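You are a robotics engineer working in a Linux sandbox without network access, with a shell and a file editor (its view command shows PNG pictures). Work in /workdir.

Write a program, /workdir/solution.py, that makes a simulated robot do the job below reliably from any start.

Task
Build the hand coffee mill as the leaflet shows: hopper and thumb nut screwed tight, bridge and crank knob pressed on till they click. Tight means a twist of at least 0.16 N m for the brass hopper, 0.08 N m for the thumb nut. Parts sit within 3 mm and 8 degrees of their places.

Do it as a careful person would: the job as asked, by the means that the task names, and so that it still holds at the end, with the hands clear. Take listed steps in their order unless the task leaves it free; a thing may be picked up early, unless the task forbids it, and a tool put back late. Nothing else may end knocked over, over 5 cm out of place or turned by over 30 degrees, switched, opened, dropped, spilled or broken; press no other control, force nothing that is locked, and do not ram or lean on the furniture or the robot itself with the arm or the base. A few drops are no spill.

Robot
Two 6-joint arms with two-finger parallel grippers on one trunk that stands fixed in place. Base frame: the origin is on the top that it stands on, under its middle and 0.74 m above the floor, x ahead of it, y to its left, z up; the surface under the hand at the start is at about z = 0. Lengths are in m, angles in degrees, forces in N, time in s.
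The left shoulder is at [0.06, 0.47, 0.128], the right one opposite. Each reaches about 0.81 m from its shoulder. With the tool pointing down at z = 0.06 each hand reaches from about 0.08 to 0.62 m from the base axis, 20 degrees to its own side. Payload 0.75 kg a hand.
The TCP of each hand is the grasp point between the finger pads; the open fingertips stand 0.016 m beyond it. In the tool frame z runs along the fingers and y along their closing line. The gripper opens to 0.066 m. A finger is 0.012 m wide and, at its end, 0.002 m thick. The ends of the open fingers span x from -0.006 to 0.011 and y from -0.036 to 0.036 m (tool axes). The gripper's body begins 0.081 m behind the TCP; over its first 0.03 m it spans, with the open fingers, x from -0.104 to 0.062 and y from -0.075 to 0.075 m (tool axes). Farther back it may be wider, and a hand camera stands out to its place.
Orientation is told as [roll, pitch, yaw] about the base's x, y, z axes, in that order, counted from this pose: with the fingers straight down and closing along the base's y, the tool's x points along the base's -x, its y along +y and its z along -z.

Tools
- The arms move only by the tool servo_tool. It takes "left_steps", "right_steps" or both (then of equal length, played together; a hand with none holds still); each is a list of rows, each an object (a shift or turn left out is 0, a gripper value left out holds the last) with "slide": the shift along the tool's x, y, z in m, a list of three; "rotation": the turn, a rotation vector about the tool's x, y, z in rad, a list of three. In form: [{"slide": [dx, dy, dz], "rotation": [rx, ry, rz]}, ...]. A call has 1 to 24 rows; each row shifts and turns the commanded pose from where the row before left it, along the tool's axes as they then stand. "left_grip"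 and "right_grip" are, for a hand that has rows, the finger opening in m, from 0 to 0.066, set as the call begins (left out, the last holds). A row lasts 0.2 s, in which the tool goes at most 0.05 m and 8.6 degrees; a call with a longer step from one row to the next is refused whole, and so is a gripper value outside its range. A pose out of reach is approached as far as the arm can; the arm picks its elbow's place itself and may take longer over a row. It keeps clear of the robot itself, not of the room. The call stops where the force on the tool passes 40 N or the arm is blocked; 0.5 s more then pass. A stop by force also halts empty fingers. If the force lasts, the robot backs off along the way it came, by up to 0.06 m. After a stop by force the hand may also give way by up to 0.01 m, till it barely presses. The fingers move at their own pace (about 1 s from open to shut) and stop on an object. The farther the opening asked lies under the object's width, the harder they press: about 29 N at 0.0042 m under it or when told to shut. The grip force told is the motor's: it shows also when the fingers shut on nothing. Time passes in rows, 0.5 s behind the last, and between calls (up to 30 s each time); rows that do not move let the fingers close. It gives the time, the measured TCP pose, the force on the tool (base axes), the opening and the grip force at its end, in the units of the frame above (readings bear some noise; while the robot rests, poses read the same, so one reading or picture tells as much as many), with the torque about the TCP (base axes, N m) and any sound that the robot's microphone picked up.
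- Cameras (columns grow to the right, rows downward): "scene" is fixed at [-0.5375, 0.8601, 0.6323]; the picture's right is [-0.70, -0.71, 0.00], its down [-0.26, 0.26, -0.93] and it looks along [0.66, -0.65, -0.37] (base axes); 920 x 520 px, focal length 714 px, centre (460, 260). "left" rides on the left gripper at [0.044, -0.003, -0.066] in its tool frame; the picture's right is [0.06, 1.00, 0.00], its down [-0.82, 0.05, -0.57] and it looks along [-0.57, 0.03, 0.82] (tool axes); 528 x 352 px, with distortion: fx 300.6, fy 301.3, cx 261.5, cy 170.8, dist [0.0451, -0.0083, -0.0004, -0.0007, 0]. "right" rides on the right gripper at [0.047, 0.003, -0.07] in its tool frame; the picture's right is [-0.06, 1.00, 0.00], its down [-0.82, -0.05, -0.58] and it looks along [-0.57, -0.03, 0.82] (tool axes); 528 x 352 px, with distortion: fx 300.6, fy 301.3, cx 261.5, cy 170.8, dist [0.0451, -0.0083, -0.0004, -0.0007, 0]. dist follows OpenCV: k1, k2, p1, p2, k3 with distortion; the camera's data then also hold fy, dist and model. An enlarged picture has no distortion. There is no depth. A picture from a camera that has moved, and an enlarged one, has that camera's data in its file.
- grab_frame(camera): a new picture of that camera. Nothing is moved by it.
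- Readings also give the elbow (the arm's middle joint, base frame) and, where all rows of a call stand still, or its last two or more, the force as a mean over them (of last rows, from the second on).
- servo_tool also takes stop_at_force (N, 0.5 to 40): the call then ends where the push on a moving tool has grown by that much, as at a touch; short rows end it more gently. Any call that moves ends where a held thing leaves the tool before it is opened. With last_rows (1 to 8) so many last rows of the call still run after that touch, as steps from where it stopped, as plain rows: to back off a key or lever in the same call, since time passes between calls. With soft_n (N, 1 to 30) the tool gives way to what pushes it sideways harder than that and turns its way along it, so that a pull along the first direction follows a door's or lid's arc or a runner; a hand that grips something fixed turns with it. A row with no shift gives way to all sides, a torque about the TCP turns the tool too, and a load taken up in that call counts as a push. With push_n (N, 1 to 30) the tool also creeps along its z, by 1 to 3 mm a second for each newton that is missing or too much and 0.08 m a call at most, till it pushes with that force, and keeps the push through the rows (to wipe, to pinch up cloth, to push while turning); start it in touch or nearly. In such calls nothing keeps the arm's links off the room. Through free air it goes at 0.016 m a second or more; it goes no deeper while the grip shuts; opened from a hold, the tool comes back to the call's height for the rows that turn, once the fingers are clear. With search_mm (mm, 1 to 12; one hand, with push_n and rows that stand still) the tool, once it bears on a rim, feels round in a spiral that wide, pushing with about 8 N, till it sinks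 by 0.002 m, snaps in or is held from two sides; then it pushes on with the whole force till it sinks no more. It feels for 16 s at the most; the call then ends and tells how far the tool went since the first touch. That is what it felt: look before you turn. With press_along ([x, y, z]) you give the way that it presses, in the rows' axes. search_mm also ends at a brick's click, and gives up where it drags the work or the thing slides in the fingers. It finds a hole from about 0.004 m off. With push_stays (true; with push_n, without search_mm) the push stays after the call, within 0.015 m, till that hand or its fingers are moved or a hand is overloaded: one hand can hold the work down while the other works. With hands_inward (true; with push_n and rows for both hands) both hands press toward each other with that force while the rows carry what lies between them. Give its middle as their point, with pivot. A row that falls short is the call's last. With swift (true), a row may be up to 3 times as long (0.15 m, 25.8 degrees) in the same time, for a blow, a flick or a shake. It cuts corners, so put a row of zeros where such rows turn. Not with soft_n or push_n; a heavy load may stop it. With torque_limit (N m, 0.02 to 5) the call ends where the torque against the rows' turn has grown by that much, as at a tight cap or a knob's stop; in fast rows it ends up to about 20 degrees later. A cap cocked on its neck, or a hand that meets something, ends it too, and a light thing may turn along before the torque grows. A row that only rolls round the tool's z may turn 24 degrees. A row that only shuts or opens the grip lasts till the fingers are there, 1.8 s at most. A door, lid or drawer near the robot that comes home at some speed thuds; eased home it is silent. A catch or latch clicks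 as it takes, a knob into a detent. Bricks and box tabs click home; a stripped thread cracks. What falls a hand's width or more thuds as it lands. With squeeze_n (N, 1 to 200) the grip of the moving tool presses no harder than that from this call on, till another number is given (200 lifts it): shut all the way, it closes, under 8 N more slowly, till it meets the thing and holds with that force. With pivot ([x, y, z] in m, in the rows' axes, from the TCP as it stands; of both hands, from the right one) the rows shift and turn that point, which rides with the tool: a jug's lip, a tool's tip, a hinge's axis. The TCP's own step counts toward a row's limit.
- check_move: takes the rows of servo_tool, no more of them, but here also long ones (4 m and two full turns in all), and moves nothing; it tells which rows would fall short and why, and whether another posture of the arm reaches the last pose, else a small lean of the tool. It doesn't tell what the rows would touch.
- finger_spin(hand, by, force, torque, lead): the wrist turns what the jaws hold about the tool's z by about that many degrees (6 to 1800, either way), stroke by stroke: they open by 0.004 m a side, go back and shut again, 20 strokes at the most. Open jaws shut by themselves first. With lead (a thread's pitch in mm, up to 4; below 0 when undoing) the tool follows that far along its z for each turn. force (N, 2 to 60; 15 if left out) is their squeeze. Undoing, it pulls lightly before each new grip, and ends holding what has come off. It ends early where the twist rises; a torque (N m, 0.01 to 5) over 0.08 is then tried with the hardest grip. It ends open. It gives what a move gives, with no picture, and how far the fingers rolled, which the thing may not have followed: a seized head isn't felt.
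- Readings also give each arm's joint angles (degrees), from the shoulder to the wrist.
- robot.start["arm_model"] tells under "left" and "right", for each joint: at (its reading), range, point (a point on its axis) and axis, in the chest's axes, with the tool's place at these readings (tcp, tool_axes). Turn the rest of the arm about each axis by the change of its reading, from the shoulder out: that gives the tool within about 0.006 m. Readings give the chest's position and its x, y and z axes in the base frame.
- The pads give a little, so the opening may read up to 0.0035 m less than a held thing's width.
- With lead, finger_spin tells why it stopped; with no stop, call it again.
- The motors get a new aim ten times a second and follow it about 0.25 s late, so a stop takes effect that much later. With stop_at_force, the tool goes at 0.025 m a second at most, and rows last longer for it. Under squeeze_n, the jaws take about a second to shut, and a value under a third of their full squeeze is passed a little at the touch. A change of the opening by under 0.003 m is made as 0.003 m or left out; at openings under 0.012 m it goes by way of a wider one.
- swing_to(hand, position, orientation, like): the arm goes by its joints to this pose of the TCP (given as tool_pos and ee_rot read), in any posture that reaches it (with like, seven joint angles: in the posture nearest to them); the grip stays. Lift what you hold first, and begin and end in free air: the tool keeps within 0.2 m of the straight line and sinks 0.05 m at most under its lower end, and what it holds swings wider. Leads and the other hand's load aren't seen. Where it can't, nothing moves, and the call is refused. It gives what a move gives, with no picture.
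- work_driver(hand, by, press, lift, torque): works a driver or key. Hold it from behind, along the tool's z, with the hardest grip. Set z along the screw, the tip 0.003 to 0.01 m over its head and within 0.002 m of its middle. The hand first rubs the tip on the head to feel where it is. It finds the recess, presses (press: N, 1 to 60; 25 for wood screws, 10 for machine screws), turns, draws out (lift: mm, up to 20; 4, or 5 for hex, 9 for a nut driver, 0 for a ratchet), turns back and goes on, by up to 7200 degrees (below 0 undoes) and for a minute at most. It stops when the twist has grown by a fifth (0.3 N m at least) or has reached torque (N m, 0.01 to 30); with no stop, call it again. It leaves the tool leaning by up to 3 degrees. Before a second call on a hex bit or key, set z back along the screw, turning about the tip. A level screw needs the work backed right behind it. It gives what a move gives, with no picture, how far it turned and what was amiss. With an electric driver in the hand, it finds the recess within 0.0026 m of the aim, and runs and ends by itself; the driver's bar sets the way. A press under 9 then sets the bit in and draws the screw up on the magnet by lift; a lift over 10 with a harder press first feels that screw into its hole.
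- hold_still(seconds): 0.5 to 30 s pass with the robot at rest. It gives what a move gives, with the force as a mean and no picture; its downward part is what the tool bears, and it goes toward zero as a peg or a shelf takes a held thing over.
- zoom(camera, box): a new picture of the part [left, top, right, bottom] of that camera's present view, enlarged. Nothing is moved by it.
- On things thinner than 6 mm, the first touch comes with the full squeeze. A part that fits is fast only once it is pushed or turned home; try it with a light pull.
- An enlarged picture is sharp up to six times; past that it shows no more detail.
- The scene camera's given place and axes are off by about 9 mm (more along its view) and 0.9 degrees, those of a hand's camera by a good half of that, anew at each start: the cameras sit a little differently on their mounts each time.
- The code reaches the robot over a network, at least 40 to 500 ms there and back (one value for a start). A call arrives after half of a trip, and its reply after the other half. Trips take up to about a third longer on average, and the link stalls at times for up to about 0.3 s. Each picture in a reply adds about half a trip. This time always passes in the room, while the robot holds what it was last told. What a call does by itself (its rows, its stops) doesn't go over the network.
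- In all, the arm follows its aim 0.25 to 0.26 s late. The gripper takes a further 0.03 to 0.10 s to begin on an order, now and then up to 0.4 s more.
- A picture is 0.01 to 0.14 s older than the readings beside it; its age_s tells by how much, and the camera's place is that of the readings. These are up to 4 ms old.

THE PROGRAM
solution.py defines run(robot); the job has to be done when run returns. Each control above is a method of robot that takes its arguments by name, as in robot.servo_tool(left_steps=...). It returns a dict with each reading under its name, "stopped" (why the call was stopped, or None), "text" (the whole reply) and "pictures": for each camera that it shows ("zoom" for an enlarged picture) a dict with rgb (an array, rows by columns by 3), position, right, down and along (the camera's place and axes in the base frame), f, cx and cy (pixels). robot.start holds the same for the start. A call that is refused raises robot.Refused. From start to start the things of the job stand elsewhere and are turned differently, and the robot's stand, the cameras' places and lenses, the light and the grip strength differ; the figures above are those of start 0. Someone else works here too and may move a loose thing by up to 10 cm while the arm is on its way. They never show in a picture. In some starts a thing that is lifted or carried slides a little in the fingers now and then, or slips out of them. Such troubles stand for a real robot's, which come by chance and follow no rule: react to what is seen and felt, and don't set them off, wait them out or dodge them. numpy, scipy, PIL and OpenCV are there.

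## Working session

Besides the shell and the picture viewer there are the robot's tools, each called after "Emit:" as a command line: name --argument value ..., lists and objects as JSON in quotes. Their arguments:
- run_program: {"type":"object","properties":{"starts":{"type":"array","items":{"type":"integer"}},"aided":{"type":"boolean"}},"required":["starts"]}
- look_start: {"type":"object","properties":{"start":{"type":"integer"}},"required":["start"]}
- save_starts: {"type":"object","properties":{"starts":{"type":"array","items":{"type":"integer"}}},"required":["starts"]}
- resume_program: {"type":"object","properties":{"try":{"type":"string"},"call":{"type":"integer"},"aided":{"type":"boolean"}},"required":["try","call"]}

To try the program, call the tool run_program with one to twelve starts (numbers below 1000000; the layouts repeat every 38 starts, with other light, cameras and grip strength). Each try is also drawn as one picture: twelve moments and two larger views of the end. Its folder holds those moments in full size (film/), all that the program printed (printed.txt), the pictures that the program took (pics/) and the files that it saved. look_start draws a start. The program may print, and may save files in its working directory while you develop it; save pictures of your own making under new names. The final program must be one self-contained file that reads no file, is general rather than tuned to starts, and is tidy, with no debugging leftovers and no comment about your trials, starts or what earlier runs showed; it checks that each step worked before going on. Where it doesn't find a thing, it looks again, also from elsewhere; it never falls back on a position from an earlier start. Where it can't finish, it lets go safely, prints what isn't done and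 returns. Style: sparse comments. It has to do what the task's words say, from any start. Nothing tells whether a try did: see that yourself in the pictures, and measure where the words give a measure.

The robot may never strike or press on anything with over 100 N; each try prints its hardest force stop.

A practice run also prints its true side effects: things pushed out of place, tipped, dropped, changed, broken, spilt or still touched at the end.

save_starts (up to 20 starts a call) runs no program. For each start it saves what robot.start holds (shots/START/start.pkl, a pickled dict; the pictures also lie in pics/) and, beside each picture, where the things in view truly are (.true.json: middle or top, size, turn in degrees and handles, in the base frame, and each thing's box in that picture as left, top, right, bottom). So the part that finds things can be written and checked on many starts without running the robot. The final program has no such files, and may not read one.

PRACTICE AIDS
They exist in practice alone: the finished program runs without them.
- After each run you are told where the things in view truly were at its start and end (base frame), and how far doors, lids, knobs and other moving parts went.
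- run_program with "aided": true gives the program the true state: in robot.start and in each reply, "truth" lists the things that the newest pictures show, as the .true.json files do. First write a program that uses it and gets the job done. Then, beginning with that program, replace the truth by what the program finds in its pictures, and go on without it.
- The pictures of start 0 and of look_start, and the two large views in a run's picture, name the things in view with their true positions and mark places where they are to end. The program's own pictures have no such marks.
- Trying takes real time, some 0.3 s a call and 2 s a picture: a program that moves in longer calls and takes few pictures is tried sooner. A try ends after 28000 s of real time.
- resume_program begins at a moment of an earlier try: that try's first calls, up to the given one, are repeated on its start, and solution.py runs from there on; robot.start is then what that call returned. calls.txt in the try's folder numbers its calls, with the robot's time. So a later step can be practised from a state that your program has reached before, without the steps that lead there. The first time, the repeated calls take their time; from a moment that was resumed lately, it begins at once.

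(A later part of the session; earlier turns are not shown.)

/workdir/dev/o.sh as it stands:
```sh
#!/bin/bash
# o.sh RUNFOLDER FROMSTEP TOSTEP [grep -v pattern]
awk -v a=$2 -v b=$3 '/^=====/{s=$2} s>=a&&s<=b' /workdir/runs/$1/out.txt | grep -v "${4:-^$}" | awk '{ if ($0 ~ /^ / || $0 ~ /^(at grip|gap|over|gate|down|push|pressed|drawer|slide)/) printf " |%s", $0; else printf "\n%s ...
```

```bash
cd /workdir; W=900 dev/o.sh 051_start161 13 14 "^grip|^try|^examined thumb nut 0.[0-9]+$" | cut -c1-900 | head -60
```

```text
===== 13 the crank call 680 t 2055 | see#682 crank 0.50 | see#684 crank 0.69 
examined crank 0.69 0.43 2 crank [318.0 -373.4 23.1] 1.17
grip crank 9.7 (0.00 0.022 [19.5 -5.1 129.8 -2.0 51.6 -96.5]) | see#687 crank 0.59 94 [1.5 -1.0 2.7 0.1 0.0 0.8] |at grip [0.09 -0.92 0.26] |gap 10.9 | held#697 crank 0.74 136 [-0.2 0.9 -1.5 -0.5 -0.1 -0.1] | see#701 mill 0.81 47 [0.61 -0.62 -0.36 -0.23 -0.07 -0.23] | held#702 crank 0.62 135 [0.1 0.0 0.0 -0.1 -1.3 -0.2] | built#703 spindle 0.00 [0.00 0.00 0.00 0.00 0.00 0.00] |over 0.189 [0.3 0.7 2.0 0.0 0.1 0.2] |gate 0.189 0 -4.0 |over 0.178 [0.6 -0.5 2.6 0 -0.2 -0.4] |gate 0.178 0 -0.53 |over 0.178 [-6.7 -2.5 3.9 0 0 20.0] |gate 0.178 1 -5.4 |down 0.168 0.76 | see#721 mill 0.55 208 [-0.5 -1.5 -0.2 -0.1 0.0 -1.2] |push 7.0 0.68 4.3 |push 7.0 0.56 13.1 |push 14.0 0.46 15.3 |push 21.0 0.39 21.6 |pressed crank 0.39
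TRUE case [200.0 -2.0] y96 t0 z0..90 | drawer [17.0 1.0] y95 t0 z14..54 | bearing [0.00 0.00] y9 t0 z76..84 | spindle [0.00 0.00] y-134 t0 z59..188 | burr [0.00 0.00] y-131 t0 z86..106 | burr [1.00 -1.00] y-14 t0 z80..106 | lid [0.00 0.00] y74 t0 z150..161 | spacer [0.00 0.00] y108 t0 z161..170 | crank [-5.0 39.0] y97 t3 z166..196 | hopper [0.00 0.00] y117 t0 z80..142 | bridge [0.00 0.00] y18 t0 z136..150
===== 14 the thumb nut call 736 t 2269 | see#738 thumb nut 0.61 | nut end 0.95 -0.150 | see#740 thumb nut 0.73 | nut end 0.94 -0.140
examined thumb nut 0.73 0.26 2 thumb nut [395.1 -218.2 17.9] 0.39
grip thumb nut 0.42 (0.00 0.036 [38.8 20.1 97.8 -2.0 58.5 -6.0]) | see#742 thumb nut 0.71 69 [0.11 -0.20 1.27 -0.22 0.14 -0.02] |at grip [-0.56 -0.09 0.32] |gap 23.1 | held#752 thumb nut 0.67 65 [1.8 1.2 -0.7 0.5 -1.8 0] | see#755 mill 0.61 457 [2.0 1.3 -0.7 0.0 -0.3 1.0] | built#756 crank 0.73 156 [0.0 1.2 1.5 -2.4 -1.2 2.0] | see#766 mill 0.49 147 [-1.27 -0.47 0.81 -0.16 0.12 -0.35] | held#767 thumb nut 0.63 65 [-0.03 0.02 -0.15 -0.16 0.41 0.01] | built#768 spindle 0.76 24 [0.15 -0.76 0.07 -0.05 -0.10 0.00] |over 0.189 [0.0 0.7 3.0 0.1 0 0.0] |gate 0.189 0 -3.2 |down 0.183 0.191
stroke 0 False 160.1 0.110 idle 0.100 22.8 [0.35 0.09 -0.41]
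stroke 1 False 160.1 0.149 idle 0.121 22.8 [1.3 -3.0 -1.9]
stroke 2 False 160.0 0.119 idle 0.146 23.1 [1.2 -1.0 -2.8]
stroke 3 False 160.1 0.109 idle 0.104 23.0 [1.5 -3.0 0.3]
stroke 4 False 160.2 0.131 idle 0.123 22.8 [1.5 -1.6 -0.2]
stroke 5 False 159.5 0.111 idle 0.078 22.5 [1.6 -2.3 0.5]
stroke 6 False 159.9 0.104 idle 0.129 22.8 [1.3 -1.1 -0.2]
stroke 7 True -142.1 -0.142 idle 0.113 23.1 [0.34 -0.11 0.29] | twist -137.9 0.185 23.1 [-1.4 -6.1 1.4] 28.7
stroke 8 True 6.4 -0.105 idle 0.043 22.7 [2.6 -1.5 1.2] | twist 10.5 0.195 22.7 [0.7 -8.9 2.6] 28.0 |push 5.0 -0.61 12.2 |push 5.0 -13.0 12.5 |pressed thumb nut -13.0 | see#903 mill 0.150 460 [-2.2 5.8 -1.2 0.1 0.0 0.5] | see#905 case 0.44 393 [16.8 -20.9 -1.2 0.2 0 -20.5] | see#907 case 0.43 408 | misfit 1
!! 907 Trouble: the mill was not where it had been. | see#914 mill 0.64 469 [-0.1 1.4 1.0 0 0.1 0.0] | built#915 crank 0.76 109 [0.0 -0.6 -0.2 1.7 0.4 5.7] | see#924 mill 0.54 209 [-0.49 -1.30 -0.01 0.05 0.07 -0.35]
stroke 0 False 159.8 0.063 idle 0.091 22.8 [-0.67 -0.31 -0.55]
stroke 1 True -135.8 -0.131 idle 0.124 22.8 [-4.1 -0.1 -0.4] | twist -132.4 0.227 22.8 [-4.6 -5.2 4.1] 26.5 | mean 0.085
stroke 2 True -76.6 -0.128 idle 0.108 22.5 [-2.7 1.3 -0.4] | twist -72.7 0.187 22.7 [-3.6 -5.7 3.6] 26.8
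stroke 3 False 159.7 0.104 idle 0.119 22.5 [0.17 -0.90 0.66]
stroke 4 True -51.8 -0.135 idle 0.126 22.5 [0.9 -1.4 1.5] | twist -47.9 0.135 22.5 [-0.1 -7.8 5.0] 25.2
stroke 5 True -16.5 -0.101 idle 0.061 22.7 [0.64 0.16 1.03] | twist -12.3 0.144 22.7 [-2.3 -8.7 7.4] 25.6
stroke 6 True -141.9 -0.100 idle 0.128 23.0 [-1.16 -0.09 0.91] | twist -137.7 0.134 23.0 [-3.4 -6.4 10.1] 21.9
stroke 7 False 159.9 0.111 idle 0.104 23.1 [-0.19 -0.39 -0.64]
stroke 8 True -24.2 -0.148 idle 0.117 20.4 [0.9 -6.5 0]
stroke 9 True -70.2 -0.118 idle 0.104 22.5 [1.5 -0.8 -0.1] | twist -66.1 0.141 22.5 [0 -7.8 8.2] 23.5
stroke 10 False 160.3 0.095 idle 0.121 20.2 [-1.2 -0.8 -11.1] |push 5.0 -0.32 6.2 |push 5.0 -0.35 7.1 |pressed thumb nut -0.35
!! 1064 Trouble: the thumb nut is not tight. | see#1072 mill 0.63 425 [0.12 0.07 -0.01 0.03 -0.14 0.46] | built#1073 crank 0.43 102 [-0.8 -0.5 0.2 -7.8 2.5 24.0] | see#1083 mill 0.57 307 [-0.6 -1.3 0.1 0.1 0 -0.4]
stroke 0 True -25.2 -0.124 idle 0.098 22.8 [0.49 1.12 -0.17] | twist -21.2 0.119 22.7 [-3.5 -10.4 10.0] 21.5 | see#1117 mill 0.180 278 [-3.5 1.8 -0.5 -0.2 0 -0.7] | see#1119 case 0.44 395 [-1.27 -0.45 -1.15 -0.15 -0.09 0.76] | see#1121 case 0.36 416 | see#1123 case 0.39 20 | see#1125 case 0.45 456 | misfit 2
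!! 1125 Trouble: the mill was not where it had been. | see#1132 mill 0.62 459 [0.97 1.10 -0.12 0.28 -0.03 0.11] | built#1133 crank 0.38 118 [-1.3 -0.6 0.1 0.8 -1.2 36.8] | see#1144 mill 0.42 336 [-0.20 -0.83 0.50 -0.20 -0.00 0.09]
stroke 0 True -29.1 -0.117 idle 0.27 20.2 [-6.5 3.9 -5.1] | twist -24.0 0.071 20.2 [-2.0 -13.5 16.4] 22.6
stroke 1 False 160.0 0.130 idle 0.147 19.5 [5.1 -7.8 -21.5]
stroke 2 False 159.3 0.140 idle 0.119 0.00 [9.8 -10.3 -0.2]
stroke 3 True -132.4 -0.123 idle 0.116 22.3 [7.4 -4.0 1.7] | twist -127.0 0.091 22.1 [-21.1 -14.8 32.9] 14.0 |push 5.0 -2.05 12.6 |push 5.0 -9.0 11.6 |pressed thumb nut -9.0 | see#1223 mill 0.41 453 [4.7 -7.6 -0.7 0 -0.1 -0.3] | see#1225 case 0.46 403 [4.7 -7.7 -0.3 -0.1 -0.2 -6.7] | see#1227 case 0.43 406 | misfit 2
!! 1227 Trouble: the mill was not where it had been. | see#1234 mill 0.53 437 [0.23 1.24 0.10 0.14 -0.07 0.02] | built#1235 crank 0.33 105 [0.2 -0.7 0.1 -0.2 0.7 31.8] | see#1237 mill 0.51 441 [-0.54 -0.17 -0.18 -0.10 0.06 0.20] | built#1238 crank 0.41 128 [-3.7 -1.8 0.3 2.3 -5.0 -62.3] | see#1251 mill 0.43 283 [-0.12 -0.98 0.87 -0.03 -0.15 -0.11] |push 5.0 0.39 9.2 |push 5.0 -8.0 1.83 |pressed thumb nut -8.0 | see#1281 mill 0.51 458 [-0.12 -1.09 -0.66 -0.01 0.11 -0.18] | built#1282 thumb nut 0.150 71 [-0.01 -0.03 0.59 -1.07 0.01 -0.00] | see#1284 mill 0.53 471 [0.19 1.14 -0.49 0.04 0.00 0.11] | built#1285 thumb nut 0.130 71 [-4.4 -3.1 0.2 0.9 -0.8 0]
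!! 1285 Trouble: the thumb nut is not in its seat. | see#1291 thumb nut 0.32 | nut end -0.33 0.050
examined thumb nut 0.236
try thumb nut 0.31 [107.3 -54.4 16.4] | see#1302 thumb nut 0.200 | nut end 0.72 -0.81
examined thumb nut 0.149
try thumb nut 0.54 [69.0 -51.0 17.9] | see#1311 thumb nut 0.52 | nut end 0.41 -0.27 | see#1313 thumb nut 0.47 | nut end 0.120 -0.73 | nut end 0.200 -0.53
examined thumb nut 0.32
try thumb nut 0.32 [109.4 -51.2 17.4] | see#1318 thumb nut 0.190 | nut end 0.97 0.95
examined thumb nut 0.132
!! 1418 Trouble: the thumb nut is not to be found.
TRUE case [220.0 -31.0] y69 t0 z0..90 | drawer [16.0 -7.0] y68 t0 z14..54 | bearing [-71.0 -17.0] y86 t135 z75..97 | burr [0.00 0.00] y-46 t0 z80..106 | hopper [0.00 0.00] y90 t0 z80..142
!! 1420 Not done from the thumb nut
```

```bash
cd /workdir && wc -l src/*.py
```

```text
    91 src/p0_base.py
   130 src/p1_shape.py
   135 src/p2_parts.py
   170 src/p3_fit.py
   279 src/p4_arm.py
    81 src/p5_calib.py
   125 src/p6_room.py
   289 src/p6a_find.py
   254 src/p7_bench.py
   275 src/p8_hands.py
   647 src/p9_mill.py
  2476 total
```

```bash
cd /workdir && cat src/p4_arm.py
```

```text
# ---------------------------------------------------------------- one arm

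FINGERS_DOWN = np.diag([-1.0, 1.0, -1.0])
OPEN = 0.066
TIP = 0.016
SAG = np.array([0, 2.5, 1.95, 6.4, 2.05, 0]) * DEG
PLAY = np.array([0.25, 0.12, 0.1, 0.12, 0.06, 0.32]) * DEG
LOADED_PLAY = np.array([0, 1.2, 1.1, 0, 0, 0]) * DEG
JITTER = np.array([0.07, 0.12, 0.22, 0.2, 0.25, 0.2]) * DEG
GAIN = np.array([43, 265, 227, 10.4, 37, 10.4])
ERROR_SIZES = np.r_[np.array([1.5, 1.2, 1.2, 4, 4, 4]) * DEG, [4 * MM] * 3, [0.45 * DEG] * 3, np.array([1.0, 1.5, 2.0, 2.0]) * DEG]


class Trouble(Exception):
    pass


class Overload(Trouble):
    pass


class NoWay(Trouble):
    pass


def hand_turn(facing, lean=0.0):
    """The tool's axes: the camera looks toward `facing`, and the fingers lean that way from straight down."""
    return rot(EZ * facing) @ rot(-EY * lean) @ FINGERS_DOWN


class Arm:
    """Kinematics and motion. Poses are true ones: the errors learnt from pictures are taken into account."""

    def __init__(self, robot, side):
        self.robot, self.side = robot, side
        self.sign = 1 if side == 'left' else -1
        start, used = robot.start, [0, 1, 3, 4, 5, 6]
        model = start['arm_model'][side]
        chest = pose(start['chest position'], squared_up(np.transpose(start['chest axes'])))
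        self.q0 = np.array(model['at'])[used] * DEG
        self.limits = np.array(model['range'])[used] * DEG
        self.pivots = apply(chest, np.array(model['point'])[used])
        self.axes = unit(np.array(model['axis'])[used]) @ chest[:3, :3].T
        self.home = chest @ pose(model['tcp'], squared_up(np.transpose(model['tool_axes'])))
        self.shoulder = self.pivots[1]
        picture = start['pictures'][side]
        self.told_mount = inv(self.home) @ View(picture).told
        self.lens = picture['f'], np.array([picture['cx'], picture['cy']]), np.array(picture['rgb'].shape[1::-1])
        self.errors = np.zeros(16)
        self.q, self.gap, self.twist, self.force = self.q0.copy(), start[side + '_finger_gap'], 0.0, 0.0
        self.lag = np.zeros(6)
        self.drift = np.zeros((6, 2))
        self.drift_doubt = np.tile(np.diag([0.25, 0.1]) ** 2 * DEG ** 2, (6, 1, 1))
        self.aim = self.chain(self.q - SAG * self.load(self.q))[0]
        self.held, self.dropped, self.width = None, None, 0.0
        self.lost, self.clicked, self.parked, self.busy = False, False, False, False

    def chain(self, q):
        R, t = np.eye(3), np.zeros(3)
        axes, pivots = np.empty((6, 3)), np.empty((6, 3))
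        for j in range(6):
            axes[j], pivots[j] = R @ self.axes[j], R @ self.pivots[j] + t
            R = R @ rot(self.axes[j] * (q[j] - self.q0[j]))
            t = pivots[j] - R @ self.pivots[j]
        T = pose(t, R) @ self.home
        return T, np.vstack([np.cross(axes, T[:3, 3] - pivots).T, axes.T]), pivots

    def load(self, q):
        T, J, _ = self.chain(q)
        return J.T @ np.r_[-EZ, 0.1 * T[1, 2], -0.1 * T[0, 2], 0]

    def bend(self, q):
        return self.errors[:6] + np.r_[0, self.errors[12:], 0] * self.load(q)

    def tool(self, q=None):
        q = self.q if q is None else q
        return self.chain(q + self.bend(q))[0]

    @property
    def mount(self):
        return self.told_mount @ pose(self.errors[6:9], self.errors[9:12])

    def invert(self, T, q):
        q = q.copy()
        for _ in range(25):
            now, J, _ = self.chain(q)
            miss = gap_to(now, T)
            if abs(miss).max() < 1e-6:
                return q
            step = np.linalg.solve(J.T @ J + 1e-7 * np.eye(6), J.T @ miss)
            q += step / max(1, abs(step).max() / 0.5)
        return None

    def solve(self, T, near=None):
        """The motor angles for a true pose, or None."""
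        if near is None:
            wrist = T[:3, 3] - 0.2 * T[:3, 2] - self.shoulder
            if norm(wrist) > 0.6:
                return None
            near = np.array([0, 0, 100, 0, 75, 0]) * DEG
            near[0] = wrap(self.q0[0] + self.axes[0, 2] * (heading(wrist) - heading(self.pivots[4] - self.shoulder)))
            seed = self.chain(near)[0]
            near[5] = rotvec(seed.T[:3, :3] @ rot(turn_between(T[:3, 2], seed[:3, 2])) @ T[:3, :3])[2] * (self.axes[5] @ self.home[:3, 2])
            q = self.solve(T, near)
            if q is not None and q[4] + self.errors[4] < 0:
                q = self.solve(T, np.r_[q[:3], q[3] + np.pi, -q[4] - 2 * self.errors[4], q[5] + np.pi])
            return None if q is None else wrap(q)
        q = self.invert(T, near + self.bend(near))
        return None if q is None else q - self.bend(q - self.errors[:6])

    def room(self, q):
        """The least angle left to a joint's end or to a stretched or flipped posture."""
        if q is None:
            return -1.0
        return float(min((q - self.limits[:, 0]).min(), (self.limits[:, 1] - q).min(), q[2] - 27 * DEG, 156 * DEG - q[2], q[4] - 12 * DEG))

    def read(self, reply):
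        side = self.side
        if side + '_tool_pos' in reply:
            turn = Rotation.from_euler('xyz', reply[side + '_ee_rot'], degrees=True).as_matrix() @ FINGERS_DOWN
            q = np.array(reply[side + '_joint angles'])[[0, 1, 3, 4, 5, 6]] * DEG
            fine = self.invert(pose(reply[side + '_tool_pos'], turn), q)
            self.q = fine if fine is not None and abs(fine - q).max() < DEG else q
            self.gap, self.twist = reply[side + '_finger_gap'], -np.array(reply[side + '_torque']) @ turn[:, 2]
            self.force = norm(reply[side + '_ft_force'])
            self.clicked |= 'snap' in reply['text'] or 'click' in reply['text']

    def aim_for(self, q, lag, force=None):
        """What to command for the motors to rest at q, pushing with a force."""
        push = 0 if force is None else self.chain(q)[1][:3].T @ force / GAIN
        load = self.load(q)
        return q - SAG * load - self.drift[:, 0] + (PLAY + LOADED_PLAY * abs(load) + self.drift[:, 1]) * lag + push

    def send(self, aims, grip=None, **options):
        """Plays commanded joint angles, one a row. True if the torque limit ended it; any other stop is trouble."""
        rows = []
        for q in aims:
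            T = self.chain(q)[0]
            first, gap = self.aim, gap_to(self.aim, T)
            parts = int(max(norm(gap[:3]) / 0.048, norm(gap[3:]) / (8.3 * DEG))) + 1
            for k in range(1, parts + 1):
                goal = nudged(first, gap * k / parts)
                step, self.aim = inv(self.aim) @ goal, goal
                rows.append({'slide': step[:3, 3].tolist(), 'rotation': rotvec(step).tolist()})
        if grip is not None:
            options[self.side + '_grip'] = float(np.clip(grip, 0, OPEN))
        rows = rows or [{'slide': [0.0, 0.0, 0.0]}]
        for first in range(0, len(rows), 24):
            reply = self.robot.servo_tool(**{self.side + '_steps': rows[first:first + 24]}, **options)
            options.pop(self.side + '_grip', None)
            self.read(reply)
            if reply['stopped'] or 'short' in reply['text']:
                tight = 'torque grew' in reply['text']
                self.aim, self.lag, self.lost = self.chain(self.q if tight else self.aim_for(self.q, 0))[0], np.zeros(6), True
                if tight:
                    return True
                if 'left the tool' in reply['text']:
                    if not self.held:
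                        reached = min(range(len(aims)), key=lambda k: norm(aims[k] - self.q), default=0)
                        return self.send(aims[reached:], **options)
                    self.lose()
                error = Overload if 'force on the tool passed' in reply['text'] else Trouble
                raise error('the %s arm %s' % (self.side, (reply['stopped'] or 'fell short').split(';')[0]))
        return False

    def lose(self):
        self.dropped, self.held = Thing(self.held.kind, self.tool() @ self.held.T), None

    def play(self, path, grip=None, learn=True, force=None):
        """Follows motor angles, leading each joint by its friction, and then takes the lead off so that it rests."""
        aims, before, start = [], self.q, self.q
        for q in path:
            self.lag = np.clip(self.lag + (q - before) / (0.03 * DEG), -1, 1)
            aims.append(self.aim_for(q, self.lag, force))
            before = q
        lag, self.lag = self.lag, np.zeros(6)
        self.send(aims + aims[-1:] * 2 + [self.aim_for(before, self.lag, force)], grip)
        if learn and force is None:
            self.learn(start, before, lag)

    def learn(self, start, goal, lag):
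        """Updates each joint's sag and friction from where it came to rest, unless that was against something."""
        miss = self.q - goal
        if self.force > 18:
            return
        if self.lost or abs(miss).max() > 1.4 * DEG:
            self.aim, self.lost = self.chain(self.aim_for(self.q, 0))[0], False
            return
        stirred = np.maximum(abs(goal - start), abs(self.q - start)) > 0.1 * DEG
        for j in np.flatnonzero(stirred & (abs(lag) > 0.99)):
            doubt = self.drift_doubt[j] + np.diag([0.04 * DEG + min(0.01 * abs(goal - start).max(), 0.12 * DEG), 0.015 * DEG]) ** 2
            h = np.array([1, -lag[j]])
            gain = doubt @ h / (h @ doubt @ h + JITTER[j] ** 2)
            self.drift[j] += gain * miss[j]
            self.drift_doubt[j] = doubt - np.outer(gain, h @ doubt)

    @staticmethod
    def timing(rows):
        n = int(np.ceil(rows + min(2.0, 1.5 * rows)))
        speed = np.minimum(np.minimum(np.arange(n) + 0.5, n - 0.5 - np.arange(n)), 2.5)
        return np.cumsum(speed) / speed.sum()

    def straight(self, T, speed):
        q, first = self.q, self.tool()
        gap, path = gap_to(first, T), []
        for s in self.timing(max(norm(gap[:3]) / (0.2 * speed), norm(gap[3:]) / (6.5 * DEG), 0.01)):
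            q = self.solve(nudged(first, gap * s), q)
            if self.room(q) < -8 * DEG or (q < self.limits[:, 0]).any() or (q > self.limits[:, 1]).any():
                raise NoWay('a pose is out of reach of the %s arm' % self.side)
            path.append(q)
        return path

    def move(self, T, speed=0.1, grip=None, learn=True, force=None):
        self.play(self.straight(T, speed), grip, learn, force)

    def relax(self):
        self.play([self.q], learn=False)

    def roll(self, to, push=0.0, posture=None, **options):
        """Turns the last joint alone, while the hand pushes down."""
        posture = self.q if posture is None else posture
        down = self.solve(shifted(self.tool(posture), -2 * MM * EZ), posture) - posture
        lag = np.clip(down / (0.1 * DEG), -1, 1) * (push > 0) * (0, 1, 1, 0, 1, 0)
        lag[5] = np.sign(to - self.q[5])
        angles = np.r_[np.linspace(self.q[5], to, int(abs(to - self.q[5]) / (8 * DEG)) + 2)[1:], [to] * 4]
        return self.send([self.aim_for(np.r_[posture[:5], angle], lag, -EZ * push) for angle in angles], **options)

    def mean_twist(self):
        twists = []
        for _ in range(3):
            self.read(self.robot.hold_still(seconds=0.5))
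            twists.append(self.twist)
        return np.mean(twists)

    def settle(self, T, within=0.6 * MM, tries=4):
        """Corrects the rest position till the fingertips are that close to the pose."""
        for _ in range(tries):
            if self.miss(T) < within:
                break
            self.move(T, 0.05)

    def miss(self, T):
        gap = gap_to(self.tool(), T)
        return max(norm(gap[:3] * (1, 1, 0.6)), 0.06 * norm(gap[3:]))

    def grip(self, opening):
        self.send([], opening)

    def look(self, target=None, size=None):
        """A picture that just holds a ball of that size at the target; else the whole view."""
        f, centre, full = self.lens
        box = np.r_[0, 0, full]
        if target is not None:
            p = apply(inv(self.tool() @ self.mount), target)
            half = np.clip(f * size / 2 / max(p[2], 0.02), full[1] / 12, full[1] / 2) * np.array([full[0] / full[1], 1])
            middle = np.clip(centre + f * p[:2] / max(p[2], 0.02), half, full - half)
            box = np.r_[middle - half, middle + half]
        return self.snap(box)

    def snap(self, box):
        view = View(self.robot.zoom(camera=self.side, box=[int(round(v)) for v in box])['pictures']['zoom'])
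        q = self.invert(view.told @ inv(self.told_mount), self.q)
        if q is not None and abs(q - self.q).max() < 2 * DEG:
            self.q = q
        view.arm, view.q, view.tool, view.camera = self, self.q, self.tool(), self.camera()
        view.blockers = [(finger_shape(round(self.gap / MM, 1)), view.tool)]
        if self.held:
            view.blockers.append((self.held.kind.shape, view.tool @ self.held.T))
        return view

    def camera(self, q=None):
        return self.tool(q) @ self.mount

    def pose_to_see(self, target, facing, lean, distance):
        turn = hand_turn(facing, lean)
        eye = np.asarray(target) - turn @ self.mount[:3, 2] * distance
        return pose(eye - turn @ self.mount[:3, 3], turn)
```

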